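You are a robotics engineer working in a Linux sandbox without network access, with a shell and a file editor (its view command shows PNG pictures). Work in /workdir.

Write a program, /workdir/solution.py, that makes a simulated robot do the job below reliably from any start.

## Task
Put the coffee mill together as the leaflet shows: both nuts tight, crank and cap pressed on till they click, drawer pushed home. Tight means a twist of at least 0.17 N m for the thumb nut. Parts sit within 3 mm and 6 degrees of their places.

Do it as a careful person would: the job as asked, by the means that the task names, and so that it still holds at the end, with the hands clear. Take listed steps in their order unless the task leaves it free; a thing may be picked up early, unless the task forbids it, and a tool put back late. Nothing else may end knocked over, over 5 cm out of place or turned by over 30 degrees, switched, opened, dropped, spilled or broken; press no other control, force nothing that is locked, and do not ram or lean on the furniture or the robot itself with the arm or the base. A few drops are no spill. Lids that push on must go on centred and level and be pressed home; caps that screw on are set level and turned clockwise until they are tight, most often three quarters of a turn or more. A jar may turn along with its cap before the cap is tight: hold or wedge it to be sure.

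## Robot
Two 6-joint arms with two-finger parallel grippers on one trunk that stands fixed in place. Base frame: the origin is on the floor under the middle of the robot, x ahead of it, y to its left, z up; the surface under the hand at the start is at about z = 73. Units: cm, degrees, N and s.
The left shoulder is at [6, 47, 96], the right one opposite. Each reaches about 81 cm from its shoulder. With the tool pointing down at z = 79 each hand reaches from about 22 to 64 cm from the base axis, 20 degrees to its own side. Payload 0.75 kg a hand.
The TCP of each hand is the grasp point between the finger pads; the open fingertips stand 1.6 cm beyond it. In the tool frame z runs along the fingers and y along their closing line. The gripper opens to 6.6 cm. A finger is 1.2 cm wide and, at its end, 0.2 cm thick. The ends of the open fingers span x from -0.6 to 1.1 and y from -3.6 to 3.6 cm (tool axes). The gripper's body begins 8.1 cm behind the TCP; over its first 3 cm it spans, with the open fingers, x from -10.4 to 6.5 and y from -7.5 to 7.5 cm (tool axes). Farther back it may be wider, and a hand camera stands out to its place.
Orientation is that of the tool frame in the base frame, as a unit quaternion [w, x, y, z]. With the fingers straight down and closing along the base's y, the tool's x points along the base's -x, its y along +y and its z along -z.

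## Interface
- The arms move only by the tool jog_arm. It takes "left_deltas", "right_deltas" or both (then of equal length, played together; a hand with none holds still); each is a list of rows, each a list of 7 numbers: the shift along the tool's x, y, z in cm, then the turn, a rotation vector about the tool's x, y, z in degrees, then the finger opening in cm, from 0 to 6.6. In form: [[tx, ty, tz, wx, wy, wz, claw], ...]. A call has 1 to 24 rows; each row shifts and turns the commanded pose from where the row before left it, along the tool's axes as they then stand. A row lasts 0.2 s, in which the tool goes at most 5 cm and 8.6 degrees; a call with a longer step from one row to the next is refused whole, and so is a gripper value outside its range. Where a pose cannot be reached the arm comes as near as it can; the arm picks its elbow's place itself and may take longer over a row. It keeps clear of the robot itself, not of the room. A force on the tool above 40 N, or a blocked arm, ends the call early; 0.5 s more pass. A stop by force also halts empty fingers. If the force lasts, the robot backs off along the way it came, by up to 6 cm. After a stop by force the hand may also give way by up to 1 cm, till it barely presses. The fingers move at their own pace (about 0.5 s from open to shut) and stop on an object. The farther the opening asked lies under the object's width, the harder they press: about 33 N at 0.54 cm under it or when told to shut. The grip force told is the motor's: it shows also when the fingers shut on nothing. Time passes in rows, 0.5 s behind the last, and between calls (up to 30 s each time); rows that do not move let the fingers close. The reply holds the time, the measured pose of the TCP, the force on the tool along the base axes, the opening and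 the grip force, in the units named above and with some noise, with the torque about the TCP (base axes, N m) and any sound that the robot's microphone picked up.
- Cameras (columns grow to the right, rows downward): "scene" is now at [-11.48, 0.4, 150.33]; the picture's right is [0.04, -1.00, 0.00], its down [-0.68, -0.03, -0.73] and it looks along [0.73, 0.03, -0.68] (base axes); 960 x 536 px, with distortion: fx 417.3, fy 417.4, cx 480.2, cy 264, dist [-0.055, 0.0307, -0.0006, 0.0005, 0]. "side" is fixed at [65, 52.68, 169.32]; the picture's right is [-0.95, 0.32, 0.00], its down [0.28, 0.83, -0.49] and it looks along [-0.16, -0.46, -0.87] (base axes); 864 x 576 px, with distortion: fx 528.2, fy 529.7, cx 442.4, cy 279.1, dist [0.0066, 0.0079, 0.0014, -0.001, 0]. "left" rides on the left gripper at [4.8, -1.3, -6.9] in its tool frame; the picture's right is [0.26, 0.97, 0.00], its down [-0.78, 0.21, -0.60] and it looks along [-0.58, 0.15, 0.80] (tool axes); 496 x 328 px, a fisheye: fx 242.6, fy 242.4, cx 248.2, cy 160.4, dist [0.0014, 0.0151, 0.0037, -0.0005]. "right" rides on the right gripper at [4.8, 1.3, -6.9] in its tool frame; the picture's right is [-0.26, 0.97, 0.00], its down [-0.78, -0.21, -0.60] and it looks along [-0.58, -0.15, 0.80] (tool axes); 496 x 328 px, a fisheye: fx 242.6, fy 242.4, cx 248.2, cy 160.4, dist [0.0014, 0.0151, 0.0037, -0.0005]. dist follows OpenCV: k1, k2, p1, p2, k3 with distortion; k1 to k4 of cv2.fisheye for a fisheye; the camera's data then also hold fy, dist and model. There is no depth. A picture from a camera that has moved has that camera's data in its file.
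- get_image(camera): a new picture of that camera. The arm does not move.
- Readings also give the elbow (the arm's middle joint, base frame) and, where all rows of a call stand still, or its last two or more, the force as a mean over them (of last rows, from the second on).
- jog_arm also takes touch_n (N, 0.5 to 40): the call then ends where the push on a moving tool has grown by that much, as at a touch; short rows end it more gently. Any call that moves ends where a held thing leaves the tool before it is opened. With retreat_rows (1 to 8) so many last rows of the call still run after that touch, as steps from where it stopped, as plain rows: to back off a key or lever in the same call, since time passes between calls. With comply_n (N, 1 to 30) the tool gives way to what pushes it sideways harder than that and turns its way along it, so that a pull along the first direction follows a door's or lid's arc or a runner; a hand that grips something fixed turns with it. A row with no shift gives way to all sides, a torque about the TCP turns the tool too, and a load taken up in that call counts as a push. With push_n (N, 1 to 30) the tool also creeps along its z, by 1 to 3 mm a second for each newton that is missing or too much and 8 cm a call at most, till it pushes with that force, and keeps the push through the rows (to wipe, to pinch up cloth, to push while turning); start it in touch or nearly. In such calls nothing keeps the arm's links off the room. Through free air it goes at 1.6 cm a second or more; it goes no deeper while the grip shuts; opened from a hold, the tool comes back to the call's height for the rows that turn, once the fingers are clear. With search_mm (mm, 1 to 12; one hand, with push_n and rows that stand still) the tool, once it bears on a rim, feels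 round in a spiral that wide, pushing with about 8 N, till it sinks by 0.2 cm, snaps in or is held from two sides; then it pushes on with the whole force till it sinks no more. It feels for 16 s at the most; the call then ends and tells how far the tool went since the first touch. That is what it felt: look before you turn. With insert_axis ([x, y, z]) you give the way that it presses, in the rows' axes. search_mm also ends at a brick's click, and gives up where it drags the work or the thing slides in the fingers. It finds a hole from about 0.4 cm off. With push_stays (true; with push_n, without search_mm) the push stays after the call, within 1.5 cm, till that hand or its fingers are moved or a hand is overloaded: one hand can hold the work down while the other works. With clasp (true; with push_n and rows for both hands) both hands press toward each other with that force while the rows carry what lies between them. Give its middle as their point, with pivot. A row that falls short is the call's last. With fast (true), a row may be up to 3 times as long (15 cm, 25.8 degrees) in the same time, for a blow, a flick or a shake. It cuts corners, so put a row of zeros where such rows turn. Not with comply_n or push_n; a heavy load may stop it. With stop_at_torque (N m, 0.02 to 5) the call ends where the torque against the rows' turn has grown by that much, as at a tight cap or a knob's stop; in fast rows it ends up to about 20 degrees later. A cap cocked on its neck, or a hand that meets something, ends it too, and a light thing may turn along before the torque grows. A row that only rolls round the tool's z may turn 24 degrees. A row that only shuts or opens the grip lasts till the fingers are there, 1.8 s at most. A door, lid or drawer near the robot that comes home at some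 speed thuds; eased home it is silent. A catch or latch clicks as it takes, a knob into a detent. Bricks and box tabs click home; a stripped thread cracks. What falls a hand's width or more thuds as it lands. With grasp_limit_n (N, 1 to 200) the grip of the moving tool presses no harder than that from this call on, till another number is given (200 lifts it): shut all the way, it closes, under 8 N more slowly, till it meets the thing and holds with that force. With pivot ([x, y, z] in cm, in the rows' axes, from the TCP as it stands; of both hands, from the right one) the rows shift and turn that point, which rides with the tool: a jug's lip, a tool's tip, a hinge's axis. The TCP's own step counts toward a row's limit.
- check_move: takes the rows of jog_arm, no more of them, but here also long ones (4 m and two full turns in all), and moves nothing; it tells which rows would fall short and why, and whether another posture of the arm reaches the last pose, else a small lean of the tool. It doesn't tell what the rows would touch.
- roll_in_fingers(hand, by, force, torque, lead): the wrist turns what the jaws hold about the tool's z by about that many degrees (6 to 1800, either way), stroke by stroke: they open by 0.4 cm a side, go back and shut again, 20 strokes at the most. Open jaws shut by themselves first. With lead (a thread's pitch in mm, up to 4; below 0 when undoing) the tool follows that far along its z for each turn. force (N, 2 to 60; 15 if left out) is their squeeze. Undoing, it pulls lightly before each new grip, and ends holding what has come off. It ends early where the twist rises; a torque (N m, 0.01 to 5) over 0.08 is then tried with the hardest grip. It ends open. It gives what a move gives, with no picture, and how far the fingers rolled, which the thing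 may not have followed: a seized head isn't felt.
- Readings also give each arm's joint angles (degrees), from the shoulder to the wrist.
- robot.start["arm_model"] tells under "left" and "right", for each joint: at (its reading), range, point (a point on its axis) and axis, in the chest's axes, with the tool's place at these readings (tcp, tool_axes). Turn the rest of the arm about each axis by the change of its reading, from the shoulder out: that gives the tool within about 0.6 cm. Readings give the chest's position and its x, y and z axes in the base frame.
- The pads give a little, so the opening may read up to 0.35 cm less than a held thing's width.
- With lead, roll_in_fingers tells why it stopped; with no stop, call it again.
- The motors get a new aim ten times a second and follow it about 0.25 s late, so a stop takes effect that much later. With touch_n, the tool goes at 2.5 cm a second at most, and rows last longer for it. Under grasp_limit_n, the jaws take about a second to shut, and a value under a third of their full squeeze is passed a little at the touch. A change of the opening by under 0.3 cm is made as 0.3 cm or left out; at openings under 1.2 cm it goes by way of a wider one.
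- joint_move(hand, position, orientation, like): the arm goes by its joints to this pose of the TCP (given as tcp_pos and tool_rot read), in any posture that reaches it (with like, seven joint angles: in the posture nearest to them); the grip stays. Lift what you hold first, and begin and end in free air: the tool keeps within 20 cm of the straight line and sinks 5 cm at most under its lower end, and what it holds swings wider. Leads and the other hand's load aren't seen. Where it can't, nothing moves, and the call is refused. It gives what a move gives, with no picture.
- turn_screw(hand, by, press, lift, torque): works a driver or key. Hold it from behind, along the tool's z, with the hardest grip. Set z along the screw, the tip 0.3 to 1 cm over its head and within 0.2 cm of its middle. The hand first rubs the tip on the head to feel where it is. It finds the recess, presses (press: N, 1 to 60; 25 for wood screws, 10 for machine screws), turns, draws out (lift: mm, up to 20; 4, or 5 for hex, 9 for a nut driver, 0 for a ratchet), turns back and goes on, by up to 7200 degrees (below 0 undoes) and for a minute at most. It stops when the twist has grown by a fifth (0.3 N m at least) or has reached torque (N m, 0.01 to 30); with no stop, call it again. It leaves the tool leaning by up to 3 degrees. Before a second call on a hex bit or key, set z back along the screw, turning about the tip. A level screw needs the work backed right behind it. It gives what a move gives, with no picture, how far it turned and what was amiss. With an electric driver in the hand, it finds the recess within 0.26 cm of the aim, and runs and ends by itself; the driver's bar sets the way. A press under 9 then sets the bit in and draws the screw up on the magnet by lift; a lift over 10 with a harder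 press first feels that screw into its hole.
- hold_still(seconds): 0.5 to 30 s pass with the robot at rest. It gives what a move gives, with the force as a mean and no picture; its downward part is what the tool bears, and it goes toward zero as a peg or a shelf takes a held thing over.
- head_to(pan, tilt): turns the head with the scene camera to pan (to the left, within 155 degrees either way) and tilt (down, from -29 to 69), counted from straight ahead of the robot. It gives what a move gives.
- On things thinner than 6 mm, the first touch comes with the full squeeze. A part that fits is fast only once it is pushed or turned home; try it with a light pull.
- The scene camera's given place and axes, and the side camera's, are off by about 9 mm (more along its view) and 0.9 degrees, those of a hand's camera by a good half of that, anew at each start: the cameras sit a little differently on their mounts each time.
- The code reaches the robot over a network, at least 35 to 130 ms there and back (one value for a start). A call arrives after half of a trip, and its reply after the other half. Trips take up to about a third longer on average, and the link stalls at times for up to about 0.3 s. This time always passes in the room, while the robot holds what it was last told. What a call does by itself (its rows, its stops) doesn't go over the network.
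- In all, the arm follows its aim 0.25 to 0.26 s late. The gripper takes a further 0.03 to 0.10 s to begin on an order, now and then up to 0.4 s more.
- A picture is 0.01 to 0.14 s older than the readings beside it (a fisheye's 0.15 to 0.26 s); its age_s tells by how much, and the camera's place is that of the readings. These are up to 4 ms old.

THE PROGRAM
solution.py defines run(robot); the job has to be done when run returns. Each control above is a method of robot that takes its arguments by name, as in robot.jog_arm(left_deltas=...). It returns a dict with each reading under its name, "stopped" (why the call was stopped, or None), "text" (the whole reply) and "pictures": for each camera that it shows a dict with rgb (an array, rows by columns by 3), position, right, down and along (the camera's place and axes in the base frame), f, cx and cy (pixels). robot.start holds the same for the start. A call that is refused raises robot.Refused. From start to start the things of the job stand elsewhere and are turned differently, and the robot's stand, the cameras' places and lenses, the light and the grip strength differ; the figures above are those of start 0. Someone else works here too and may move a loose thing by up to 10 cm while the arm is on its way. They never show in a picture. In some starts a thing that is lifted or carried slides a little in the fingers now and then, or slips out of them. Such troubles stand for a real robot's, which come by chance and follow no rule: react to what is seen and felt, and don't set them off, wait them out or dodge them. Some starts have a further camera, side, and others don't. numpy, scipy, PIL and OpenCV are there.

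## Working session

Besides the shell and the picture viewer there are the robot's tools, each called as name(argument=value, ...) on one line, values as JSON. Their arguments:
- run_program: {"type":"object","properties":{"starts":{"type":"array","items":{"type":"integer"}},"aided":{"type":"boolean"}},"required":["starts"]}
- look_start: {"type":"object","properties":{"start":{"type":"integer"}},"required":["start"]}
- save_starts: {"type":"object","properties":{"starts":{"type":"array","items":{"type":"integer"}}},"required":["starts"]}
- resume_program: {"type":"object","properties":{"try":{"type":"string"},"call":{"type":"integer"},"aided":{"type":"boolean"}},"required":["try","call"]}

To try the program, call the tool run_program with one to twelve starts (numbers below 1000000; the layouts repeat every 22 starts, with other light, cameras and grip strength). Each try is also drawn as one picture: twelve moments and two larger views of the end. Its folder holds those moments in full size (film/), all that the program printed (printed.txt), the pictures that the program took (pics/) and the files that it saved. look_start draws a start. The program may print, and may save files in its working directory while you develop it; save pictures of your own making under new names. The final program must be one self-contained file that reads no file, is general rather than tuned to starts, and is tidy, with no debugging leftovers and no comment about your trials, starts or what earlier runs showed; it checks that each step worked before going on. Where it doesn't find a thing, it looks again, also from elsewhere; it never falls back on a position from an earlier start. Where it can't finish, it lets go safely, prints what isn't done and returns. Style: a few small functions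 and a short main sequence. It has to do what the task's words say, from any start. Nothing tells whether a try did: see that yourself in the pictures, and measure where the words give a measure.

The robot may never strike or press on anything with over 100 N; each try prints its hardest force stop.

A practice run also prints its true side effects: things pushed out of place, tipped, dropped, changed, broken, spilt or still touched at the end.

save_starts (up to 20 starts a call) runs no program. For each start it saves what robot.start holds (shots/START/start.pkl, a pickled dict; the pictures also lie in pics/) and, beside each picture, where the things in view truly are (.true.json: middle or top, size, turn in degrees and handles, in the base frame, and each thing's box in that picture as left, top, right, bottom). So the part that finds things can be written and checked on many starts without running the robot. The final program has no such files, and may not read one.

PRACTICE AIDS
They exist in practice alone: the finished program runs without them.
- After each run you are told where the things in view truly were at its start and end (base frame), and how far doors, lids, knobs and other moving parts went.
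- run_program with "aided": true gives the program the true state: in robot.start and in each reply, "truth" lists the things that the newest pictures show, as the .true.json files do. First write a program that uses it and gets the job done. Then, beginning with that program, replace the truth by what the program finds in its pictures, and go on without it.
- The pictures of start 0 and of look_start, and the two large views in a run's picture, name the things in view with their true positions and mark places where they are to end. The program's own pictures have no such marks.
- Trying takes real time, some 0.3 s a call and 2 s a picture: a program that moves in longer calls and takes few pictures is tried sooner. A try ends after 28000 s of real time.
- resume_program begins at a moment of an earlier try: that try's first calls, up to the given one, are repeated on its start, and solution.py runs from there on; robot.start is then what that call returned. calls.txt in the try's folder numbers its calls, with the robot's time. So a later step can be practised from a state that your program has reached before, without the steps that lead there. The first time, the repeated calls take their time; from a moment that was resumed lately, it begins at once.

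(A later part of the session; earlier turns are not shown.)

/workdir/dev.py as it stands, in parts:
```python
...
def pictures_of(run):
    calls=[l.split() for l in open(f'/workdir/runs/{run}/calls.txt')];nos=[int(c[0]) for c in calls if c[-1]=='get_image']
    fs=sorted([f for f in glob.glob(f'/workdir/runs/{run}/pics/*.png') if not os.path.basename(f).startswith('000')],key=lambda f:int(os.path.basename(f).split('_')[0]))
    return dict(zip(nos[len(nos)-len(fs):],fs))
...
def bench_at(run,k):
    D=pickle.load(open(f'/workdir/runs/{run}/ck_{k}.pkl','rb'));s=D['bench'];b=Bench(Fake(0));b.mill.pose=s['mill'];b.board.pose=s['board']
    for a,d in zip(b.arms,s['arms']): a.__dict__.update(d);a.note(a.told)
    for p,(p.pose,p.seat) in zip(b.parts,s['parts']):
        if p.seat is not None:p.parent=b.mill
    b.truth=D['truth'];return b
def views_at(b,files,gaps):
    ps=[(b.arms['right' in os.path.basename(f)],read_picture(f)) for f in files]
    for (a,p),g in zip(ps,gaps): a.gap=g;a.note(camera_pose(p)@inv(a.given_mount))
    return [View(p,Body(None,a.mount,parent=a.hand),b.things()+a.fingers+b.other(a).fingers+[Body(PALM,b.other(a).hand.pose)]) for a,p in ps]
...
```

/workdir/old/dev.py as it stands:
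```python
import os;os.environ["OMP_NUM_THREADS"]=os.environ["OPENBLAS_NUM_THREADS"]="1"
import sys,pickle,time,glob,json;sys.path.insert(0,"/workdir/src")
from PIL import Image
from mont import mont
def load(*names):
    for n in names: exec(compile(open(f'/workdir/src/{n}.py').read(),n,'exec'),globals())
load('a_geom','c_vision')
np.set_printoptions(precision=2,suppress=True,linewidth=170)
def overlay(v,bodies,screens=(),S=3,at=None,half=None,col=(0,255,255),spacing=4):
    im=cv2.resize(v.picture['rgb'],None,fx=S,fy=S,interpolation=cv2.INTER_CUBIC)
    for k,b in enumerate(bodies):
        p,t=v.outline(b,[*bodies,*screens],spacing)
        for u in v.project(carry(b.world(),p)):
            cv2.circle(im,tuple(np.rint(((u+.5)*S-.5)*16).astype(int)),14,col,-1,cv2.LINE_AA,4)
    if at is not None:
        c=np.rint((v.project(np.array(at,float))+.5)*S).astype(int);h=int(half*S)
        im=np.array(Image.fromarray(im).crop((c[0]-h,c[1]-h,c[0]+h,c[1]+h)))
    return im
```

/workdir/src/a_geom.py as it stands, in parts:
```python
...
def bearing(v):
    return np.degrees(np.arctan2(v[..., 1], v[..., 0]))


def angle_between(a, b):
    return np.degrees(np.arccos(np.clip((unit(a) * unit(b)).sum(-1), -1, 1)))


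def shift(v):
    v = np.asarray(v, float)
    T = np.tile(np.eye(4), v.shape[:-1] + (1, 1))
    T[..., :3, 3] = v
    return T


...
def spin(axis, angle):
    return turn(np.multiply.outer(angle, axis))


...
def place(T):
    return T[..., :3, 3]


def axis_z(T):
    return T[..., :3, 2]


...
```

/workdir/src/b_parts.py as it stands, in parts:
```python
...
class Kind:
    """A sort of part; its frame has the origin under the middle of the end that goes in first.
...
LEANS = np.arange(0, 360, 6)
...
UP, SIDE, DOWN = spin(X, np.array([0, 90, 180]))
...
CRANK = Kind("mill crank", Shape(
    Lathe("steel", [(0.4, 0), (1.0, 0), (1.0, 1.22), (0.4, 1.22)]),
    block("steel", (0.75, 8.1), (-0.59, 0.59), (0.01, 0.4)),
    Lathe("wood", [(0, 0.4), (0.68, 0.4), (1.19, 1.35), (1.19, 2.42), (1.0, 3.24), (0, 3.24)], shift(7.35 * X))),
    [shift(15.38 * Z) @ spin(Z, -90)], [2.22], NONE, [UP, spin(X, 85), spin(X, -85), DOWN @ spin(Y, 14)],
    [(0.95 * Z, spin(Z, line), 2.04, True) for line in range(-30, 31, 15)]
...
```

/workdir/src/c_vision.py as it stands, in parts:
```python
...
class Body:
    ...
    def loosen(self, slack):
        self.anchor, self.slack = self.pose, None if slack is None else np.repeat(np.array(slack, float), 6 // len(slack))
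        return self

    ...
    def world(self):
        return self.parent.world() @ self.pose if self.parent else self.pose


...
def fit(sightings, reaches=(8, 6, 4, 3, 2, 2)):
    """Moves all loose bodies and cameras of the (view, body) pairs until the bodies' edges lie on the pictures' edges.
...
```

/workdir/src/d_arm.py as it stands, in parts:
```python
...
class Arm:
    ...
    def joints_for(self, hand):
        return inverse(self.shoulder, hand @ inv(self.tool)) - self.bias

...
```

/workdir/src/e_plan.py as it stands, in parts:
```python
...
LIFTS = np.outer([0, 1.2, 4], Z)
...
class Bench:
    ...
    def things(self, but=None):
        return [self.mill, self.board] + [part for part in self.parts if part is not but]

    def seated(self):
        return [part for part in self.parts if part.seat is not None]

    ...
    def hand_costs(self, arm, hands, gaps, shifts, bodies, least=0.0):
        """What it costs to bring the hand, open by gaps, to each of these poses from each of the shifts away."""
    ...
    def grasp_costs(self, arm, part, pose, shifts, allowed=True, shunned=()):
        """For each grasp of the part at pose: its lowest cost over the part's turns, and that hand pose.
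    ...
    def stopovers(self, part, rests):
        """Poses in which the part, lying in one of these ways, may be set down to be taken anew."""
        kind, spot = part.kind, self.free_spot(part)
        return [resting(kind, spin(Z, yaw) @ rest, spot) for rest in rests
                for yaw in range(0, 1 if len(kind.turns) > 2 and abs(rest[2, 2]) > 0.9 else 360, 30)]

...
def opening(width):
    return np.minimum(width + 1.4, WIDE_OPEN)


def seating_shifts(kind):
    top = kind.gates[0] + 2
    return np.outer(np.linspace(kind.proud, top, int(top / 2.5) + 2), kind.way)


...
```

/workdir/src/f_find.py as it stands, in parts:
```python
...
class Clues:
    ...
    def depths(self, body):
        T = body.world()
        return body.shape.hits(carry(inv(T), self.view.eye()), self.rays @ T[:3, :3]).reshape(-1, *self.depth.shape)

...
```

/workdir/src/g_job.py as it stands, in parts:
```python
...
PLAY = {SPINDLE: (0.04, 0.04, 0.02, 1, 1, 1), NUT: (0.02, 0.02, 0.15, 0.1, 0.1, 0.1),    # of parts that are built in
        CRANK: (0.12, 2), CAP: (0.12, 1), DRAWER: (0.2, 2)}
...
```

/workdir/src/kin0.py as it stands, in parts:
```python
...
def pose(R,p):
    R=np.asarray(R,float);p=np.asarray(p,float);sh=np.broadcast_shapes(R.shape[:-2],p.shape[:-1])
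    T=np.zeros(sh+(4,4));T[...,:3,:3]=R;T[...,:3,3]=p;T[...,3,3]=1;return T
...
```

```bash
cd /workdir; for p in "33 1688 1708" "39 1230 1248" "37 1676 1692"; do set -- $p; echo "== $1"; awk -v a=$2 -v b=$3 '$1>=a && $1<=b' runs/038_start$1/log.txt | grep -v "followed\|study" | sed 's/ M \[[^]]*\]//' | awk '{$2="";$3="";print}' | cut -c1-190; done
```

```text
== 33
1688   jog r 1 claw 0.0 pos [56.15, -5.84, 94.26] F [-3.1, -2.2, 2.8] gap 1.66 33.3
1689   jog r 1 claw 0.0 pos [56.15, -5.83, 94.26] F [1.7, 0.4, 4.2] gap 1.66 33.1
1690   jog r 1 claw 0.0 pos [56.1, -5.87, 93.9] F [-6.3, -2.3, 0.9] gap 1.66 32.9
1690   eased True 6 [ 0.03 0.02 -0.79] left [ 0.03 -0.01 0.01 -0.07 -0.27 0.23]
1692   measure spindle cap off [ 0.03 -0.07 0.61 -0.63 0.2 -0.68] sup 0.66 box 0.70 lean [ 0.44 -0.1 ] mill [ 0.34 -0.14 3. ] true [-0.1 -0.3 17.9] tilt 1 yaw -84.0 err [0.12 0.15 0.21]
1694   measure spindle cap off [-0.06 -0.18 0.41 -0.44 0.29 -0.95] sup 0.67 box 0.45 lean [0.02 0.01] mill [ 0.35 -0.16 3.51] true [-0.1 -0.3 17.9] tilt 0 yaw -84.0 err [0.05 0.13 0.01]
1695   jog r 1 claw 0.0 pos [56.07, -5.79, 93.64] F [-3.3, -2.1, 3.6] gap 1.66 32.4
1696   jog r 1 claw 0.0 pos [56.15, -5.71, 93.63] F [-6.5, -4.5, 2.9] gap 1.66 33.2
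1697   jog r 1 claw 0.0 pos [56.17, -5.7, 93.63] F [-8.3, -4.9, 4.6] gap 1.66 33.3
1698   jog r 1 claw 0.0 pos [56.2, -5.71, 93.61] F [2.6, 1.6, 5.7] gap 1.66 32.9
1699   jog r 1 claw 0.0 pos [56.19, -5.69, 93.6] F [0.6, 0.8, 6.3] gap 1.66 32.7
1699   eased False 5 [ 0.06 0.18 -0.51] left [-0.05 -0.08 -0.25 -0.24 0.28 -0.15]
1701   measure spindle cap off [-0. -0.05 0.19 -0.26 -0.02 0.92] sup 0.69 box 0.71 lean [0. 0.] mill [ 0.4 -0.07 2.8 ] true [-0. -0.1 17.6] tilt 1 yaw -83.0 err [0. 0.05 0.09]
1701   > let_go
1702   jog r 2 claw 0.0 pos [56.16, -5.68, 93.62] F [-0.8, 0.6, -1.2] gap 1.66 32.8
1703   jog r 2 claw 3.2 pos [56.11, -5.68, 93.61] F [-0.2, -0.4, -0.9] gap 3.17 0.0 !!['heard: snap']
1704   jog r 6 claw 3.2 pos [55.98, -5.67, 97.69] F [-0.2, 0.6, -5.5] gap 3.17 0.0
1706   sits spindle cap True [0.18 0.24] sup 0.74 105 true [-0. -0.3 17.7] tilt 2 yaw -83.0 err [ 0.02 0.3 -0.02]
1706   > press_home
1706   CHECKPOINT 9 call 1706
1706   > assemble
1706   > locate
1707   jog l 22 claw 6.6 pos [33.07, 40.38, 103.7] F [7.4, -2.6, 1.4] gap 6.56 0.1
1708   jog r 22 claw 3.2 pos [33.36, -39.17, 104.07] F [7.4, 1.3, 1.8] gap 3.17 0.2
== 39
1230   jog r 1 claw 0.0 pos [54.77, 0.89, 93.23] F [-5.3, -6.8, 0.3] gap 1.67 33.2
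1230   eased True 8 [ 0.11 -0.04 -0.6 ] left [ 0.11 -0.01 0.16 0.37 -0.04 0.11]
1232   measure spindle cap off [-0.11 -0.16 0.24 -0.83 1.38 -0.39] sup 0.63 box 0.68 lean [0. 0.] mill [ 0.17 -0.12 0.33] true [-0.1 -0.2 17.7] tilt 1 yaw 173.0 err [0.01 0.06 0.04]
1234   measure spindle cap off [-0.13 -0.17 0.22 -1.09 2. -0.32] sup 0.62 box 0.65 lean [0. 0.] mill [ 0.15 -0.13 0.32] true [-0.1 -0.3 17.7] tilt 1 yaw 173.0 err [-0. 0.15 0.02]
1235   jog r 1 claw 0.0 pos [54.88, 1.1, 93.1] F [4.4, 5.9, 6.2] gap 1.67 33.0
1236   jog r 1 claw 0.0 pos [54.89, 1.13, 93.12] F [1.6, 1.5, 5.3] gap 1.67 33.2
1237   jog r 1 claw 0.0 pos [54.93, 1.16, 93.09] F [6.9, 9.5, 8.5] gap 1.67 32.6
1238   jog r 1 claw 0.0 pos [54.91, 1.14, 93.1] F [3.4, 3.4, 6.9] gap 1.67 32.5
1239   jog r 1 claw 0.0 pos [54.82, 1.03, 93.1] F [8.5, 11.1, 9.3] gap 1.67 33.1
1239   eased False 5 [ 0.13 0.17 -0.32] left [-0.05 0.02 -0.25 0.54 -0. 0.46]
1241   measure spindle cap off [-0.02 -0.09 0.14 -0.34 -0.11 -0.16] sup 0.59 box 0.71 lean [0. 0.] mill [ 0.18 -0.08 0.05] true [ 0. -0.1 17.6] tilt 1 yaw 173.0 err [-0.02 0.01 0.04]
1241   > let_go
1242   jog r 2 claw 0.0 pos [54.78, 1.09, 93.12] F [4.4, 6.1, -0.3] gap 1.67 33.3
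1243   jog r 2 claw 3.2 pos [54.83, 1.07, 93.16] F [8.0, 9.9, 0.9] gap 3.17 0.1 !!['heard: snap']
1244   jog r 6 claw 3.2 pos [54.71, 0.92, 97.35] F [1.1, 2.2, -6.2] gap 3.17 0.1
1246   sits spindle cap True [0.05 0.14] sup 0.65 89 true [ 0. -0.2 17.7] tilt 1 yaw 173.0 err [ 0. 0.2 -0.15]
1246   > press_home
1246   CHECKPOINT 9 call 1246
1246   > assemble
1246   > locate
1247   jog l 24 claw 6.6 pos [35.63, 37.25, 103.16] F [6.1, -2.5, 1.0] gap 6.55 0.1
1248   jog l 3 claw 6.6 pos [32.91, 39.9, 103.46] F [7.0, -1.4, 1.6] gap 6.55 0.1
== 37
1677   measure spindle cap off [0.06 0.05 0.51 0.28 0.12 0.03] sup 0.68 box 0.47 lean [ 0.29 -0.3 ] mill [0.18 0.1 0.33] true [ 0.1 -0. 17.9] tilt 0 yaw 109.0 err [-0.09 -0.01 0.11]
1679   measure spindle cap off [-0.01 -0.02 0.47 0.11 0.17 0.07] sup 0.67 box 0.49 lean [ 0.15 -0.22] mill [0.18 0.09 0.32] true [ 0.1 -0. 17.9] tilt 0 yaw 109.0 err [-0.11 -0.02 0.07]
1680   jog r 1 claw 0.0 pos [55.46, -4.1, 93.13] F [5.7, 5.2, 7.3] gap 1.67 32.7
1681   jog r 1 claw 0.0 pos [55.5, -4.07, 93.13] F [6.6, 6.0, 7.8] gap 1.67 33.4
1682   jog r 1 claw 0.0 pos [55.48, -4.08, 93.12] F [8.0, 7.8, 7.6] gap 1.67 32.5
1683   jog r 1 claw 0.0 pos [55.41, -4.15, 93.11] F [2.2, 2.4, 7.1] gap 1.67 32.9 !!['heard: snap']
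1684   jog r 1 claw 0.0 pos [55.34, -4.18, 93.02] F [4.7, 4.9, 9.0] gap 1.67 33.0
1684   eased False 5 [ 0.01 0.02 -0.57] left [ 0.03 0. -0.2 -0.25 0.22 0.33]
1686   measure spindle cap off [ 0.01 0.01 0.04 0.23 -0.43 -0.22] sup 0.60 box 0.47 lean [0. 0.] mill [0.17 0.1 0.38] true [-0. 0. 17.5] tilt 0 yaw 109.0 err [0. 0.01 0.04]
1686   > let_go
1687   jog r 2 claw 0.0 pos [55.35, -4.18, 93.03] F [6.6, 5.7, 0.1] gap 1.67 32.8
1688   jog r 2 claw 3.2 pos [55.35, -4.12, 93.04] F [6.2, 7.9, -0.8] gap 3.16 0.1
1689   jog r 6 claw 3.2 pos [55.25, -4.2, 97.09] F [1.1, 1.1, -6.3] gap 3.16 0.0
1691   sits spindle cap True [-0.03 0.13] sup 0.73 94 true [ 0.1 -0.1 17.5] tilt 0 yaw 109.0 err [-0.1 0.1 -0. ]
1691   > press_home
1691   CHECKPOINT 9 call 1691
1691   > assemble
1691   > locate
1692   jog l 9 claw 6.6 pos [50.05, 6.18, 112.33] F [11.7, -6.7, 2.1] gap 6.59 0.1
```

```bash
cd /workdir; cat > /tmp/a.py <<'EOF'
from dev import *
ims=[]
for run,k,call,gap in (('038_start22',8,1255,3),('038_start36',8,1354,3),('038_start40',8,1396,3),('038_start37',3,462,3.4)):
    b=bench_at(run,k+1);P=pictures_of(run);c=max(c for c in P if c<=call);print(c,P[c])
    v,=views_at(b,[P[c]],[gap]);
    b.mill.loosen((0.2, 0.2, 0.01, 0.01, 0.01, 1))
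    for part in b.seated(): part.loosen(PLAY.get(part.kind, (0.06, 0.06, 0.02, 0.3, 0.3, 1))).anchor = part.seat
    print(fit(itertools.product([v],[b.mill,*b.seated()]),(6,4,4,3,2,2)),[(x.points,round(x.support,2)) for x in [b.mill]+b.seated()])
    ims.append(overlay(v,[b.mill]+b.seated(),S=2))
Image.fromarray(np.concatenate([np.concatenate(ims[:2],1),np.concatenate(ims[2:],1)])).save('v/a.png')
EOF
PYTHONPATH=. python3 /tmp/a.py; awk '$1>=455 && $1<=466' runs/038_start37/log.txt | grep -v followed | cut -c1-180
```

```text
 455  694   76    jog l 1 claw 3.4  pos [51.16, -0.09, 86.52] F [-7.7, 7.6, 1.6] M [0.24, 0.08, 0.07] gap 3.44 0.1 
 456  695   76    jog l 1 claw 3.4  pos [51.17, -0.21, 86.43] F [-4.1, 4.6, 2.1] M [0.23, 0.13, 0.08] gap 3.44 0.0 
 457  697   76    jog l 1 claw 3.4  pos [51.14, -0.15, 85.84] F [-9.1, 12.6, -0.2] M [-0.13, -0.2, -0.07] gap 3.44 0.0 
 458  698   76    jog l 1 claw 3.4  pos [51.22, -0.03, 85.65] F [-6.0, 5.4, 2.1] M [0.15, -0.03, 0.01] gap 3.44 0.1 
 459  699   76    jog l 1 claw 3.4  pos [51.3, -0.07, 85.49] F [1.4, -2.2, 4.1] M [0.19, 0.21, 0.12] gap 3.44 0.0 
 460  700   76    jog l 1 claw 3.4  pos [51.23, -0.1, 85.2] F [-2.4, 4.1, 2.0] M [-0.15, -0.04, -0.05] gap 3.44 0.0 
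 461  702   76    jog l 1 claw 3.4  pos [51.14, -0.13, 85.16] F [1.0, -0.9, 3.2] M [0.04, 0.14, 0.09] gap 3.44 0.1 
 462  703   76    jog l 1 claw 3.4  pos [51.07, -0.19, 84.95] F [1.2, -1.3, 4.7] M [0.17, 0.2, 0.13] gap 3.44 0.1 
 463  704   76    jog l 1 claw 3.4  pos [51.04, -0.17, 84.8] F [1.8, -2.6, 3.1] M [0.2, 0.18, 0.12] gap 3.44 0.0 
 463  704   76   eased True 9 [ 0.11 -0.26 -1.86] left [ 0.09  0.08  0.06  0.06 -0.11 -0.05]
 464  708   76    jog l 9 claw 3.4  pos [51.11, -0.17, 85.33] F [-12.2, 10.3, 1.0] M [-0.07, -0.22, 0.06] gap 3.44 0.0 
 464  708   76   stroke 5 3.4 -0.0 0.06 3.44
 464  708   76 TROUBLE in screw_down the fingers lost hold of the thumb nut
 464  708   76 TROUBLE in assemble the fingers lost hold of the thumb nut
 464  708   76 > recover 
 465  709   76    jog l 2 claw 3.4  pos [51.16, -0.14, 85.39] F [-1.5, 1.3, -3.4] M [-0.12, 0.01, 0.04] gap 3.44 0.1 
 466  711   76    jog l 2 claw 3.44  pos [51.17, -0.15, 85.43] F [-2.0, 2.0, -2.9] M [-0.12, -0.03, 0.03] gap 3.44 0.1 Traceback (most recent call last):
  File "/tmp/a.py", line 1, in <module>
    from dev import *
  File "/workdir/dev.py", line 5, in <module>
    for _f in sorted(glob.glob('/workdir/src/[a-g]_*.py')): exec(compile(open(_f).read(),_f,'exec'),globals())
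                                                            ~~~~^^^^^^^^^^^^^^^^^^^^^^^^^^^^^^^^^^^^^^^^^^^^^^
  File "/workdir/src/a_geom.py", line 5, in <module>
    import cv2
ModuleNotFoundError: No module named 'cv2'
```

View /workdir/v/a.png

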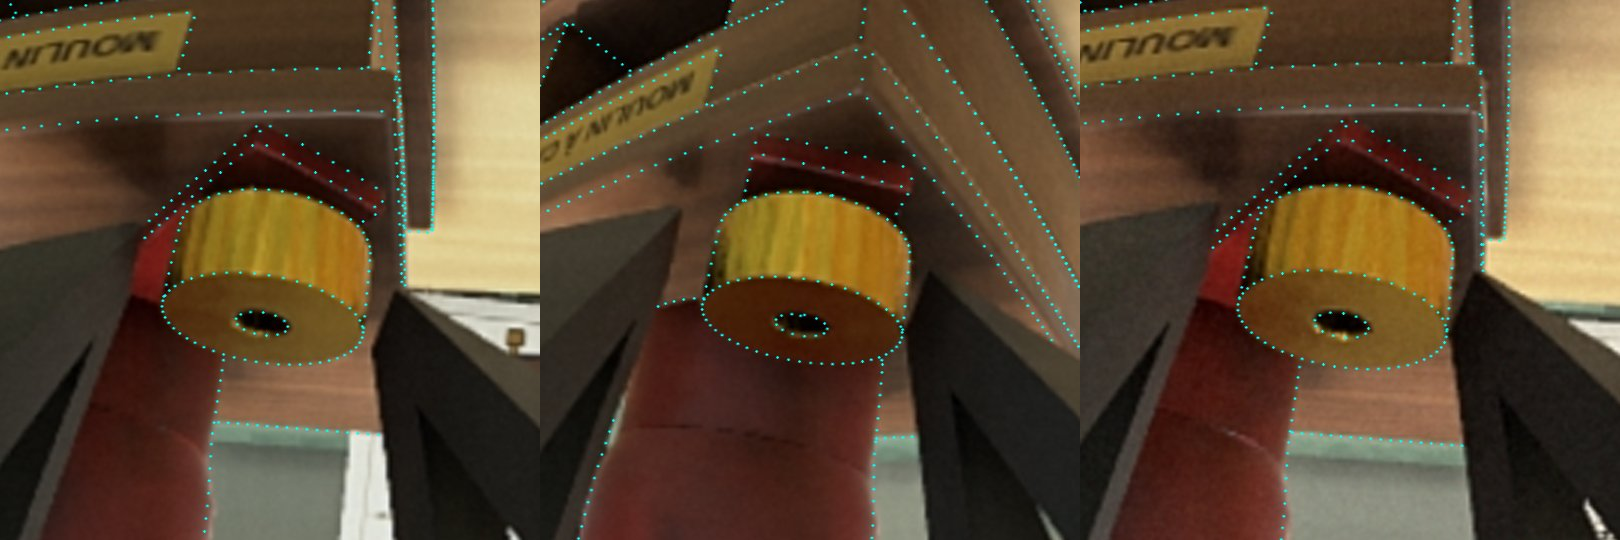

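```bash
cd /workdir; sed -i 's/038_start37.,3,462/038_start37'"'"',3,454/' /tmp/a.py; cp /tmp/a.py t_a.py; python3 t_a.py; grep "nut z" runs/038_start37/log.txt | head -3
```

```text
1255 /workdir/runs/038_start22/pics/1317_left.png
0.6647712169909799 [(0, 0.0), (0, 0.0), (0, 0.0), (0, 0.0), (0, 0.0), (0, 0.0), (21, np.float64(0.7)), (26, np.float64(0.57)), (194, np.float64(0.56)), (63, np.float64(0.77))]
1354 /workdir/runs/038_start36/pics/1417_left.png
0.6379462785900702 [(0, 0.0), (0, 0.0), (0, 0.0), (0, 0.0), (0, 0.0), (0, 0.0), (15, np.float64(0.58)), (12, np.float64(0.55)), (183, np.float64(0.54)), (66, np.float64(0.72))]
1396 /workdir/runs/038_start40/pics/1458_left.png
0.6067519835993086 [(0, 0.0), (0, 0.0), (0, 0.0), (0, 0.0), (0, 0.0), (3, np.float64(0.22)), (18, np.float64(0.56)), (16, np.float64(0.58)), (190, np.float64(0.51)), (65, np.float64(0.68))]
454 /workdir/runs/038_start37/pics/497_left.png
0.3604390261540513 [(377, np.float64(0.35)), (54, np.float64(0.24)), (0, 0.0), (167, np.float64(0.21)), (82, np.float64(0.68))]
 454  692   76   nut z 0.67 sup 0.14 true [-4.4  4.4  9.4] tilt 0 yaw -106.0 err [-0.04  0.04  0.07] box 0.30 mill [-0.04 -0.07 -0.54]
 499  757   79   nut z 0.67 sup 0.66 true [-4.4  4.4  9.4] tilt 0 yaw -106.0 err [-0.04  0.03  0.06] box 0.64 mill [-0.18  0.13 -0.  ]
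 515  813   79   nut z 0.65 sup 0.72 true [-4.4  4.4  9.4] tilt 0 yaw 171.0 err [-0.04  0.04  0.04] box 0.65 mill [-0.18  0.16 -0.01]
```

View /workdir/v/a.png

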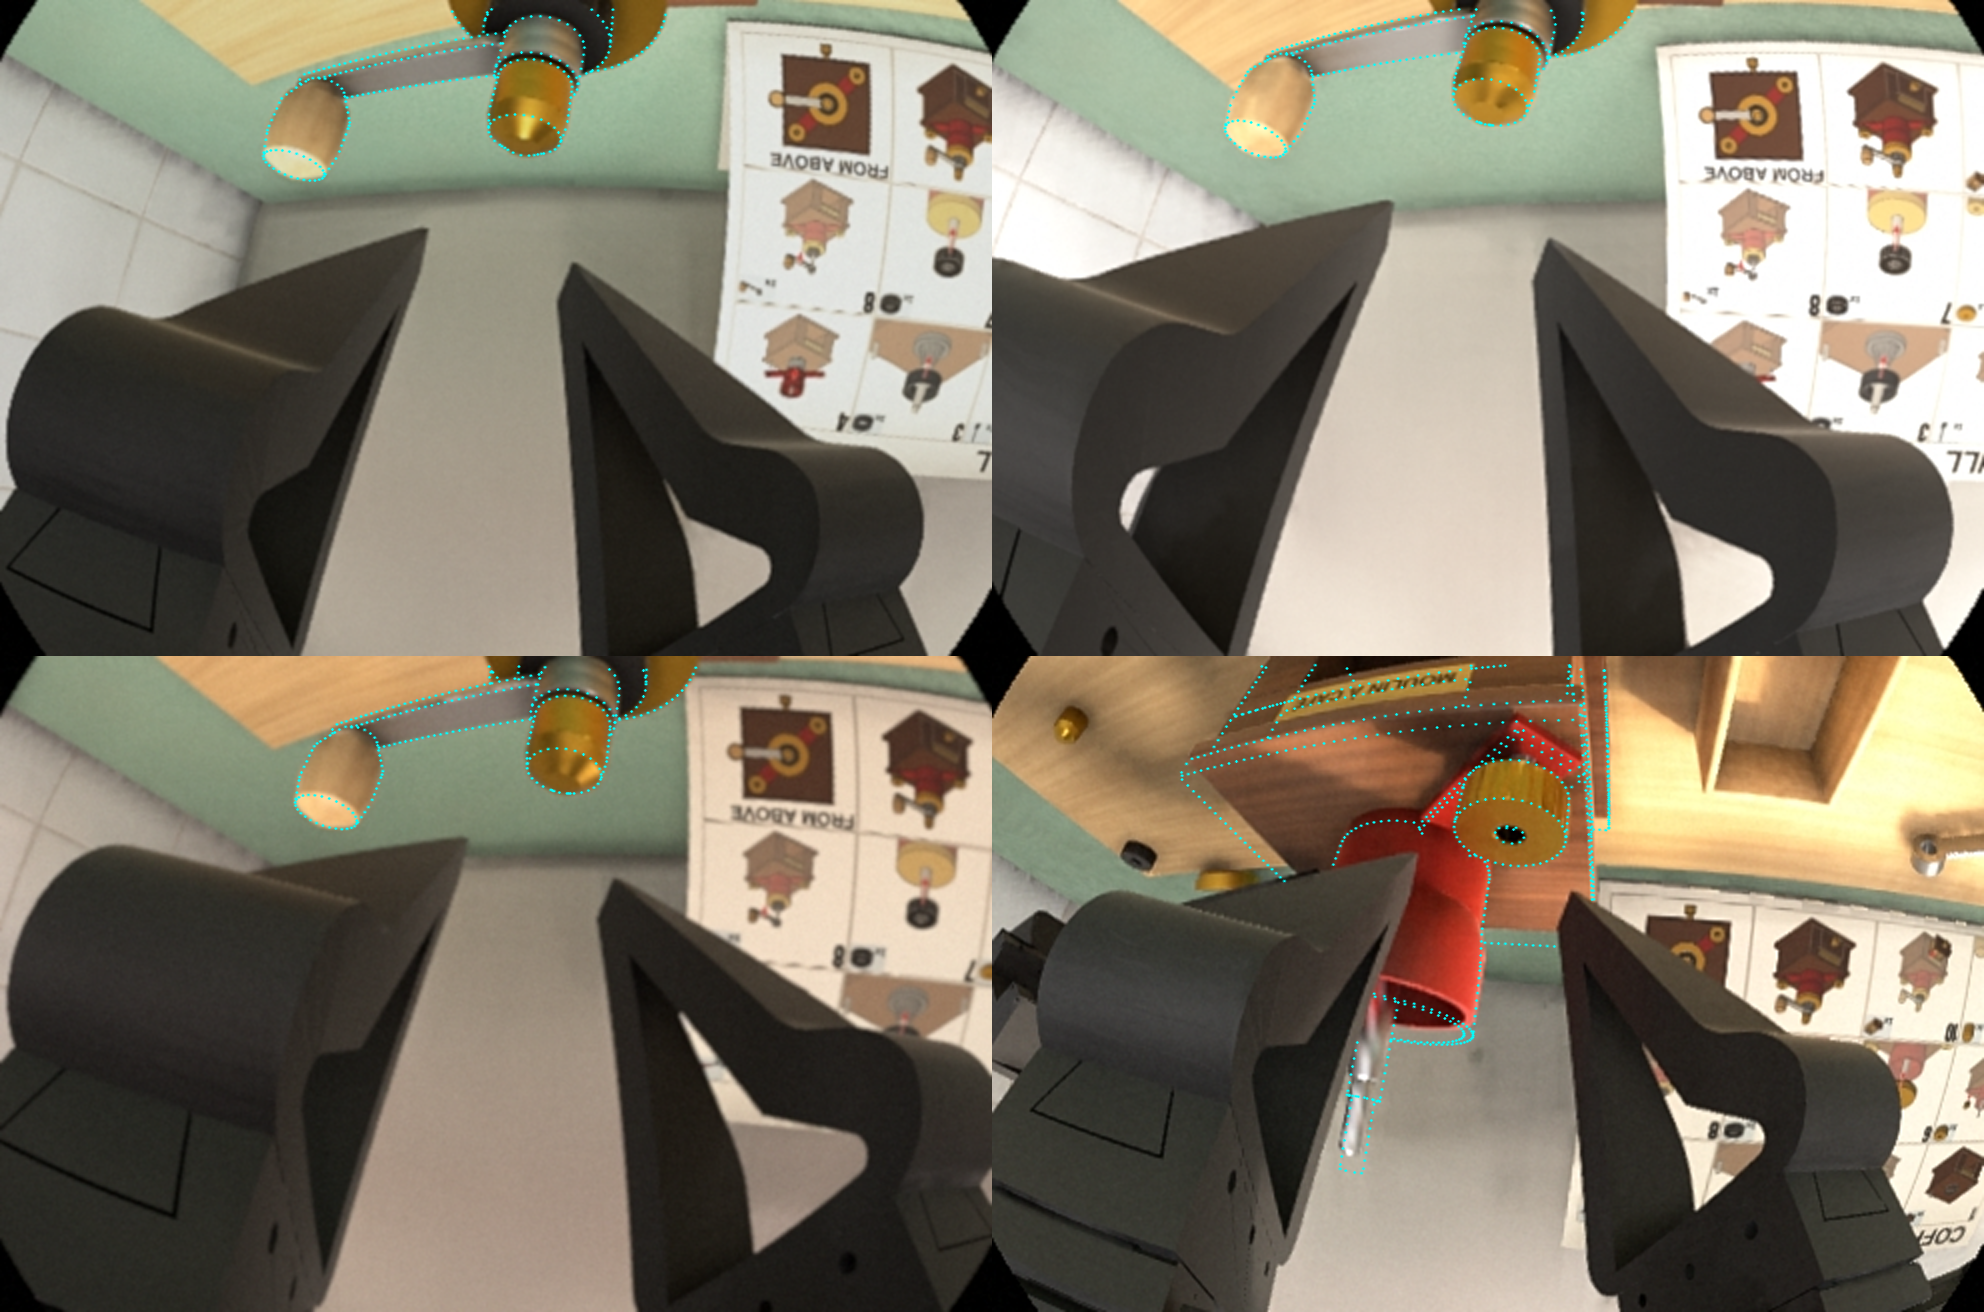

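```bash
cd /workdir; cat > t_a.py <<'EOF'
from dev import *
for run in ('038_start33','038_start37','038_start34','038_start38','038_start22','038_start35'):
    b=bench_at(run,7);p=b.parts[7];k=p.kind;goal=b.mill.world()@p.goal
    print(run,'mill',place(b.mill.world()),bearing(b.mill.world()[:,0]))
    for arm in b.arms:
        c,h=b.grasp_costs(arm,p,goal,seating_shifts(k),k.seating)
        raw=b.hand_costs(arm,goal@k.grasps,opening(k.widths),seating_shifts(k),b.things(but=p)+b.furniture)
        raw=np.where(k.seating,raw,np.inf)
        for i in np.argsort(c)[:4]:
            if c[i]<np.inf: print('  ',arm.side,'pinch',i//120,'lean',LEANS[i%60],'depth',k.depths[i],'cost %.2f raw %.2f'%(c[i],raw[i]),'tilt %.0f az %.0f'%(angle_between(axis_z(h[i]),-Z),bearing(axis_z(h[i]))),'^' if h[i][2,0]>0 else 'v','q',arm.joints_for(shift(np.outer([0.2,4.2],Z))@h[i]).round()[:,1:5].tolist(),'nbrs',raw[i-3:i+4].round(1))
EOF
python3 t_a.py; grep "study" runs/038_start33/log.txt | awk '$1>1000 && $1<1030' | cut -c1-170
```

```text
038_start33 mill [56.15 -5.09 74.57] 2.196566105447786
   left pinch 4 lean 120 depth 0.9 cost 1.63 raw 0.88 tilt 60 az -58 v q [[49.0, 59.0, -48.0, 19.0], [46.0, 57.0, -38.0, 23.0]] nbrs [3.3 2.5 1.7 0.9 0.7 0.9 inf]
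   left pinch 4 lean 120 depth 0.45 cost 1.79 raw 0.88 tilt 60 az -58 v q [[48.0, 61.0, -50.0, 19.0], [45.0, 58.0, -39.0, 23.0]] nbrs [3.3 2.5 1.7 0.9 0.7 0.8 inf]
   left pinch 3 lean 114 depth 0.9 cost 2.05 raw 1.26 tilt 66 az -73 v q [[54.0, 54.0, -73.0, 35.0], [51.0, 52.0, -66.0, 36.0]] nbrs [inf 3.  2.1 1.3 0.7 1.  inf]
   left pinch 3 lean 114 depth 0.45 cost 2.20 raw 1.24 tilt 66 az -73 v q [[53.0, 56.0, -74.0, 35.0], [50.0, 54.0, -67.0, 36.0]] nbrs [inf 3.  2.1 1.2 0.7 0.9 inf]
   right pinch 2 lean 234 depth 0.45 cost 1.68 raw 0.63 tilt 54 az 92 ^ q [[51.0, 52.0, 60.0, 63.0], [49.0, 49.0, 57.0, 66.0]] nbrs [inf 1.  0.7 0.6 0.6 1.2 2.1]
   right pinch 2 lean 240 depth 0.45 cost 2.39 raw 0.59 tilt 60 az 92 ^ q [[51.0, 56.0, 68.0, 62.0], [49.0, 53.0, 65.0, 64.0]] nbrs [1.  0.7 0.6 0.6 1.2 2.1 3. ]
   right pinch 1 lean 216 depth 0.9 cost 2.58 raw 0.67 tilt 36 az 77 ^ q [[47.0, 51.0, 32.0, 58.0], [46.0, 45.0, 31.0, 64.0]] nbrs [inf inf 1.  0.7 0.6 0.5 0.5]
   right pinch 2 lean 228 depth 0.9 cost 2.65 raw 0.73 tilt 48 az 92 ^ q [[52.0, 47.0, 51.0, 64.0], [51.0, 42.0, 49.0, 69.0]] nbrs [inf inf 1.  0.7 0.6 0.6 1.2]
038_start37 mill [55.96 -4.16 74.66] 0.28140088972805877
   left pinch 4 lean 120 depth 0.9 cost 1.53 raw 0.80 tilt 60 az -60 v q [[49.0, 60.0, -52.0, 21.0], [46.0, 57.0, -42.0, 25.0]] nbrs [3.2 2.4 1.5 0.8 0.7 0.8 inf]
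   left pinch 4 lean 120 depth 0.45 cost 1.69 raw 0.80 tilt 60 az -60 v q [[48.0, 61.0, -53.0, 21.0], [45.0, 59.0, -43.0, 25.0]] nbrs [3.2 2.4 1.5 0.8 0.7 0.8 inf]
   left pinch 3 lean 114 depth 0.9 cost 2.03 raw 1.25 tilt 66 az -75 v q [[54.0, 54.0, -73.0, 37.0], [51.0, 52.0, -67.0, 39.0]] nbrs [inf 3.  2.1 1.2 0.7 0.9 inf]
   left pinch 3 lean 114 depth 0.45 cost 2.18 raw 1.23 tilt 66 az -75 v q [[53.0, 56.0, -74.0, 37.0], [50.0, 54.0, -67.0, 39.0]] nbrs [inf 3.  2.1 1.2 0.7 0.9 inf]
   right pinch 2 lean 234 depth 0.45 cost 1.67 raw 0.61 tilt 54 az 90 ^ q [[51.0, 53.0, 54.0, 60.0], [49.0, 50.0, 52.0, 64.0]] nbrs [inf 0.9 0.7 0.6 0.6 1.2 2.1]
   right pinch 2 lean 240 depth 0.45 cost 2.38 raw 0.58 tilt 60 az 90 ^ q [[51.0, 57.0, 63.0, 60.0], [48.0, 54.0, 60.0, 62.0]] nbrs [0.9 0.7 0.6 0.6 1.2 2.1 3. ]
   right pinch 1 lean 216 depth 0.9 cost 2.60 raw 0.68 tilt 36 az 75 ^ q [[48.0, 50.0, 26.0, 57.0], [47.0, 45.0, 24.0, 63.0]] nbrs [inf inf 1.1 0.7 0.6 0.5 0.5]
   right pinch 2 lean 228 depth 0.9 cost 2.63 raw 0.71 tilt 48 az 90 ^ q [[52.0, 48.0, 45.0, 63.0], [51.0, 43.0, 43.0, 67.0]] nbrs [inf inf 1.  0.7 0.6 0.6 1.2]
038_start34 mill [56.3   0.06 74.89] 0.24763734770609516
   left pinch 4 lean 126 depth 0.9 cost 1.06 raw 0.63 tilt 54 az -60 v q [[45.0, 65.0, -41.0, 28.0], [42.0, 62.0, -34.0, 32.0]] nbrs [2.2 1.4 0.7 0.6 0.6 0.7 inf]
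   left pinch 3 lean 126 depth 0.45 cost 1.14 raw 0.60 tilt 54 az -75 v q [[49.0, 56.0, -49.0, 45.0], [47.0, 52.0, -45.0, 48.0]] nbrs [2.  1.2 0.6 0.6 0.7 1.2 inf]
   left pinch 4 lean 126 depth 0.45 cost 1.22 raw 0.63 tilt 54 az -60 v q [[44.0, 66.0, -42.0, 28.0], [41.0, 63.0, -35.0, 32.0]] nbrs [2.2 1.4 0.7 0.6 0.6 0.7 inf]
   left pinch 3 lean 120 depth 0.9 cost 1.26 raw 0.58 tilt 60 az -75 v q [[49.0, 60.0, -62.0, 42.0], [46.0, 57.0, -57.0, 44.0]] nbrs [3.  2.1 1.2 0.6 0.6 0.7 inf]
   right pinch 0 lean 216 depth 0.45 cost 3.46 raw 1.15 tilt 36 az 60 ^ q [[51.0, 44.0, 12.0, 53.0], [51.0, 37.0, 11.0, 60.0]] nbrs [inf inf inf 1.1 0.8 0.7 0.7]
   right pinch 2 lean 246 depth 0.45 cost 3.49 raw 1.36 tilt 66 az 90 ^ q [[58.0, 47.0, 68.0, 59.0], [55.0, 45.0, 65.0, 60.0]] nbrs [inf 1.2 0.9 1.4 2.2 3.1 inf]
   right pinch 2 lean 234 depth 0.45 cost 3.51 raw 1.23 tilt 54 az 90 ^ q [[59.0, 38.0, 50.0, 62.0], [58.0, 32.0, 47.0, 66.0]] nbrs [inf inf inf 1.2 0.9 1.4 2.2]
   right pinch 1 lean 222 depth 0.45 cost 3.60 raw 0.90 tilt 42 az 75 ^ q [[53.0, 43.0, 29.0, 54.0], [52.0, 37.0, 27.0, 61.0]] nbrs [inf inf inf 0.9 0.6 0.6 0.6]
038_start38 mill [54.92 -0.57 74.6 ] -8.80353056955896
   left pinch 4 lean 126 depth 0.9 cost 0.96 raw 0.58 tilt 54 az -69 v q [[45.0, 64.0, -52.0, 35.0], [42.0, 61.0, -46.0, 39.0]] nbrs [2.1 1.2 0.6 0.6 0.6 0.7 inf]
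   left pinch 4 lean 126 depth 0.45 cost 1.12 raw 0.57 tilt 54 az -69 v q [[44.0, 65.0, -52.0, 35.0], [41.0, 62.0, -46.0, 39.0]] nbrs [2.1 1.2 0.6 0.6 0.6 0.7 inf]
   left pinch 3 lean 120 depth 0.9 cost 1.28 raw 0.60 tilt 60 az -84 v q [[51.0, 55.0, -64.0, 50.0], [49.0, 52.0, -60.0, 53.0]] nbrs [3.  2.1 1.2 0.6 0.7 0.9 inf]
   left pinch 4 lean 120 depth 0.9 cost 1.28 raw 0.59 tilt 60 az -69 v q [[44.0, 69.0, -69.0, 32.0], [41.0, 67.0, -61.0, 34.0]] nbrs [3.  2.1 1.2 0.6 0.6 0.6 0.7]
   right pinch 2 lean 234 depth 0.45 cost 1.63 raw 0.56 tilt 54 az 81 ^ q [[48.0, 60.0, 57.0, 47.0], [45.0, 57.0, 53.0, 50.0]] nbrs [inf 0.7 0.6 0.6 0.5 1.1 2. ]
   right pinch 2 lean 240 depth 0.45 cost 2.35 raw 0.55 tilt 60 az 81 ^ q [[47.0, 64.0, 69.0, 45.0], [44.0, 62.0, 64.0, 48.0]] nbrs [0.7 0.6 0.6 0.5 1.1 2.  2.9]
   right pinch 2 lean 228 depth 0.9 cost 2.53 raw 0.62 tilt 48 az 81 ^ q [[49.0, 54.0, 46.0, 50.0], [47.0, 50.0, 43.0, 55.0]] nbrs [inf inf 0.8 0.6 0.6 0.6 1.1]
   right pinch 2 lean 222 depth 0.9 cost 2.68 raw 0.76 tilt 42 az 81 ^ q [[52.0, 47.0, 36.0, 56.0], [50.0, 41.0, 34.0, 62.0]] nbrs [inf inf inf 0.8 0.6 0.6 0.6]
038_start22 mill [55.48  0.64 74.46] 0.9199152719760635
   left pinch 4 lean 132 depth 0.9 cost 0.87 raw 0.61 tilt 48 az -59 v q [[43.0, 64.0, -33.0, 30.0], [41.0, 60.0, -29.0, 35.0]] nbrs [1.5 0.9 0.7 0.6 0.6 0.8 inf]
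   left pinch 3 lean 126 depth 0.9 cost 0.94 raw 0.57 tilt 54 az -74 v q [[46.0, 61.0, -56.0, 40.0], [44.0, 58.0, -51.0, 43.0]] nbrs [2.  1.2 0.6 0.6 0.6 0.7 inf]
   left pinch 4 lean 132 depth 0.45 cost 1.03 raw 0.60 tilt 48 az -59 v q [[42.0, 65.0, -33.0, 30.0], [40.0, 61.0, -29.0, 35.0]] nbrs [1.5 0.9 0.7 0.6 0.6 0.8 inf]
   left pinch 3 lean 126 depth 0.45 cost 1.10 raw 0.56 tilt 54 az -74 v q [[45.0, 62.0, -57.0, 40.0], [43.0, 59.0, -52.0, 43.0]] nbrs [2.  1.2 0.6 0.6 0.6 0.7 inf]
   right pinch 2 lean 234 depth 0.45 cost 3.24 raw 0.96 tilt 54 az 91 ^ q [[57.0, 41.0, 54.0, 61.0], [56.0, 36.0, 51.0, 65.0]] nbrs [inf inf inf 1.  0.8 1.3 2.2]
   right pinch 0 lean 216 depth 0.45 cost 3.34 raw 1.03 tilt 36 az 61 ^ q [[49.0, 47.0, 16.0, 51.0], [49.0, 40.0, 15.0, 58.0]] nbrs [inf inf inf 1.  0.7 0.7 0.7]
   right pinch 2 lean 246 depth 0.45 cost 3.42 raw 1.28 tilt 66 az 91 ^ q [[56.0, 50.0, 73.0, 58.0], [53.0, 48.0, 70.0, 59.0]] nbrs [inf 1.  0.8 1.3 2.2 3.1 inf]
   right pinch 1 lean 222 depth 0.45 cost 3.48 raw 0.77 tilt 42 az 76 ^ q [[51.0, 47.0, 33.0, 53.0], [50.0, 41.0, 31.0, 58.0]] nbrs [inf inf inf 0.8 0.6 0.6 0.6]
038_start35 mill [55.79 -4.87 74.7 ] -3.6556191315891318
   left pinch 4 lean 120 depth 0.9 cost 1.40 raw 0.69 tilt 60 az -64 v q [[50.0, 57.0, -56.0, 27.0], [47.0, 55.0, -47.0, 31.0]] nbrs [3.1 2.2 1.3 0.7 0.7 1.  inf]
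   left pinch 4 lean 120 depth 0.45 cost 1.55 raw 0.68 tilt 60 az -64 v q [[49.0, 59.0, -57.0, 27.0], [46.0, 56.0, -48.0, 30.0]] nbrs [3.1 2.2 1.3 0.7 0.7 0.9 inf]
   left pinch 4 lean 114 depth 0.9 cost 2.11 raw 1.34 tilt 66 az -64 v q [[49.0, 62.0, -80.0, 24.0], [46.0, 60.0, -68.0, 26.0]] nbrs [inf 3.1 2.2 1.3 0.7 0.7 1. ]
   left pinch 3 lean 114 depth 0.45 cost 2.23 raw 1.28 tilt 66 az -79 v q [[55.0, 51.0, -72.0, 44.0], [52.0, 48.0, -67.0, 46.0]] nbrs [inf 3.  2.1 1.3 0.8 1.3 inf]
   right pinch 2 lean 228 depth 0.45 cost 1.18 raw 0.59 tilt 48 az 86 ^ q [[48.0, 56.0, 45.0, 57.0], [46.0, 52.0, 43.0, 61.0]] nbrs [inf 0.9 0.7 0.6 0.6 0.5 1.1]
   right pinch 2 lean 234 depth 0.45 cost 1.62 raw 0.55 tilt 54 az 86 ^ q [[47.0, 60.0, 55.0, 55.0], [45.0, 57.0, 52.0, 58.0]] nbrs [0.9 0.7 0.6 0.6 0.5 1.1 2. ]
   right pinch 2 lean 228 depth 0.9 cost 1.78 raw 0.59 tilt 48 az 86 ^ q [[48.0, 55.0, 45.0, 57.0], [46.0, 51.0, 43.0, 61.0]] nbrs [inf 1.  0.7 0.6 0.6 0.5 1.1]
   right pinch 2 lean 240 depth 0.45 cost 2.34 raw 0.54 tilt 60 az 86 ^ q [[47.0, 64.0, 64.0, 54.0], [44.0, 62.0, 61.0, 56.0]] nbrs [0.7 0.6 0.6 0.5 1.1 2.  2.9]
1021 1996  114   study mill crank sup 0.68 moved [ 0.01 -0.04 -0.13 -0.42  0.84 -0.87] gap 1.89
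```

```bash
cd /workdir; cat > t_a.py <<'EOF'
from dev import *
def crank(lines,z=0.95,zs=None):
    k=CRANK
    return Kind(k.name,k.shape,k.seats,k.gates,k.turns,k.rests,[(z * Z, spin(Z, line), 2.04, True) for line in lines],proud=.2)
b=bench_at('038_start22',7);p=b.parts[7];B=b.board.pose.copy()
for tag,k,dz in (('now',crank(range(-30,31,15)),0),('45',crank(range(-45,46,15),1.0),0),('60',crank(range(-60,61,15),1.0),0),('now+1.5',crank(range(-30,31,15)),1.5)):
  p.kind=k
  for y,yaw in ((.5,0),(.5,-8),(-2,0),(-4.5,3),(-4.5,0),(-4.5,-5),(-9.5,0),(-9.5,5)):
    b.board.pose=shift([55.8,y,74.6]);b.mill.pose=spin(Z,yaw);goal=b.mill.world()@p.goal;out=[]
    for arm in b.arms:
        c,h=b.grasp_costs(arm,p,goal,seating_shifts(k),k.seating)
        t=np.array([b.grasp_costs(arm,p,shift(dz*Z)@T,LIFTS[::2])[0] for T in b.stopovers(p,[UP])])
        s=t+c;j,i=np.unravel_index(s.argmin(),s.shape)
        out.append('%s %.1f+%.1f line %d tilt %.0f %s d%.2f'%(arm.side[0],t[j,i],c[i],15*(i//120)-15*(len(c)//240),angle_between(axis_z(h[i]),-Z),'^' if h[i][2,0]>0 else 'v',k.depths[i]))
    print(tag,y,yaw,out)
EOF
python3 t_a.py
```

```text
now 0.5 0 ['l 3.7+0.9 line 15 tilt 54 v d0.90', 'r 3.1+3.4 line -30 tilt 36 ^ d0.45']
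now 0.5 -8 ['l 3.1+2.7 line 30 tilt 42 v d0.45', 'r 2.7+3.2 line -15 tilt 36 ^ d0.45']
now -2 0 ['l 3.1+2.9 line 30 tilt 42 v d0.45', 'r 2.7+2.9 line -15 tilt 36 ^ d0.45']
now -4.5 3 ['l 3.7+2.7 line 15 tilt 54 v d0.90', 'r 1.2+3.2 line -15 tilt 30 ^ d0.45']
now -4.5 0 ['l 3.7+2.8 line 15 tilt 54 v d0.90', 'r 1.2+3.0 line -15 tilt 30 ^ d0.45']
now -4.5 -5 ['l 3.8+3.4 line 15 tilt 54 v d0.45', 'r 1.2+2.9 line -15 tilt 30 ^ d0.45']
now -9.5 0 ['l inf+inf line -30 tilt 180 v d0.45', 'r 0.9+2.8 line -15 tilt 24 ^ d0.45']
now -9.5 5 ['l inf+inf line -30 tilt 180 v d0.45', 'r 0.9+2.9 line -15 tilt 24 ^ d0.45']
45 0.5 0 ['l 1.7+2.7 line 45 tilt 42 v d0.45', 'r 3.1+3.3 line -30 tilt 36 ^ d0.45']
45 0.5 -8 ['l 3.0+1.2 line 45 tilt 48 v d0.45', 'r 2.7+3.2 line -15 tilt 36 ^ d0.45']
45 -2 0 ['l 1.7+2.8 line 45 tilt 42 v d0.45', 'r 2.7+2.9 line -15 tilt 36 ^ d0.45']
45 -4.5 3 ['l 3.0+2.8 line 45 tilt 48 v d0.45', 'r 1.2+3.2 line -15 tilt 30 ^ d0.45']
45 -4.5 0 ['l 3.0+2.8 line 45 tilt 48 v d0.45', 'r 1.2+3.0 line -15 tilt 30 ^ d0.45']
45 -4.5 -5 ['l 3.0+2.8 line 45 tilt 48 v d0.45', 'r 1.2+2.9 line -15 tilt 30 ^ d0.45']
45 -9.5 0 ['l inf+inf line -45 tilt 180 v d0.45', 'r 0.9+2.8 line -15 tilt 24 ^ d0.45']
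45 -9.5 5 ['l inf+inf line -45 tilt 180 v d0.45', 'r 1.3+1.6 line -45 tilt 30 ^ d0.45']
60 0.5 0 ['l 1.4+2.9 line 60 tilt 36 v d0.45', 'r 3.1+3.3 line -30 tilt 36 ^ d0.45']
60 0.5 -8 ['l 1.4+2.8 line 60 tilt 36 v d0.45', 'r 2.7+3.2 line -15 tilt 36 ^ d0.45']
60 -2 0 ['l 1.7+2.8 line 45 tilt 42 v d0.45', 'r 3.4+1.5 line -60 tilt 42 ^ d0.45']
60 -4.5 3 ['l 3.0+2.8 line 45 tilt 48 v d0.45', 'r 1.2+3.2 line -15 tilt 30 ^ d0.45']
60 -4.5 0 ['l 3.0+2.8 line 45 tilt 48 v d0.45', 'r 1.2+3.0 line -15 tilt 30 ^ d0.45']
60 -4.5 -5 ['l 3.0+2.8 line 45 tilt 48 v d0.45', 'r 1.2+2.9 line -15 tilt 30 ^ d0.45']
60 -9.5 0 ['l inf+inf line -60 tilt 180 v d0.45', 'r 0.9+2.8 line -15 tilt 24 ^ d0.45']
60 -9.5 5 ['l inf+inf line -60 tilt 180 v d0.45', 'r 1.3+1.6 line -45 tilt 30 ^ d0.45']
now+1.5 0.5 0 ['l 2.6+0.9 line 30 tilt 48 v d0.90', 'r 3.1+3.4 line -30 tilt 36 ^ d0.45']
now+1.5 0.5 -8 ['l 1.2+2.6 line 30 tilt 42 v d0.90', 'r 2.5+3.1 line -15 tilt 36 ^ d0.90']
now+1.5 -2 0 ['l 1.2+2.7 line 30 tilt 42 v d0.90', 'r 2.5+2.8 line -15 tilt 36 ^ d0.90']
now+1.5 -4.5 3 ['l 2.6+2.7 line 30 tilt 48 v d0.90', 'r 1.1+3.0 line -15 tilt 30 ^ d0.90']
now+1.5 -4.5 0 ['l 2.6+2.7 line 30 tilt 48 v d0.90', 'r 1.1+2.9 line -15 tilt 30 ^ d0.90']
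now+1.5 -4.5 -5 ['l 2.6+2.9 line 30 tilt 48 v d0.90', 'r 0.9+2.8 line 0 tilt 36 ^ d0.90']
now+1.5 -9.5 0 ['l inf+inf line -30 tilt 180 v d0.45', 'r 0.7+2.6 line -15 tilt 24 ^ d0.90']
now+1.5 -9.5 5 ['l inf+inf line -30 tilt 180 v d0.45', 'r 0.7+2.7 line -15 tilt 24 ^ d0.90']
```

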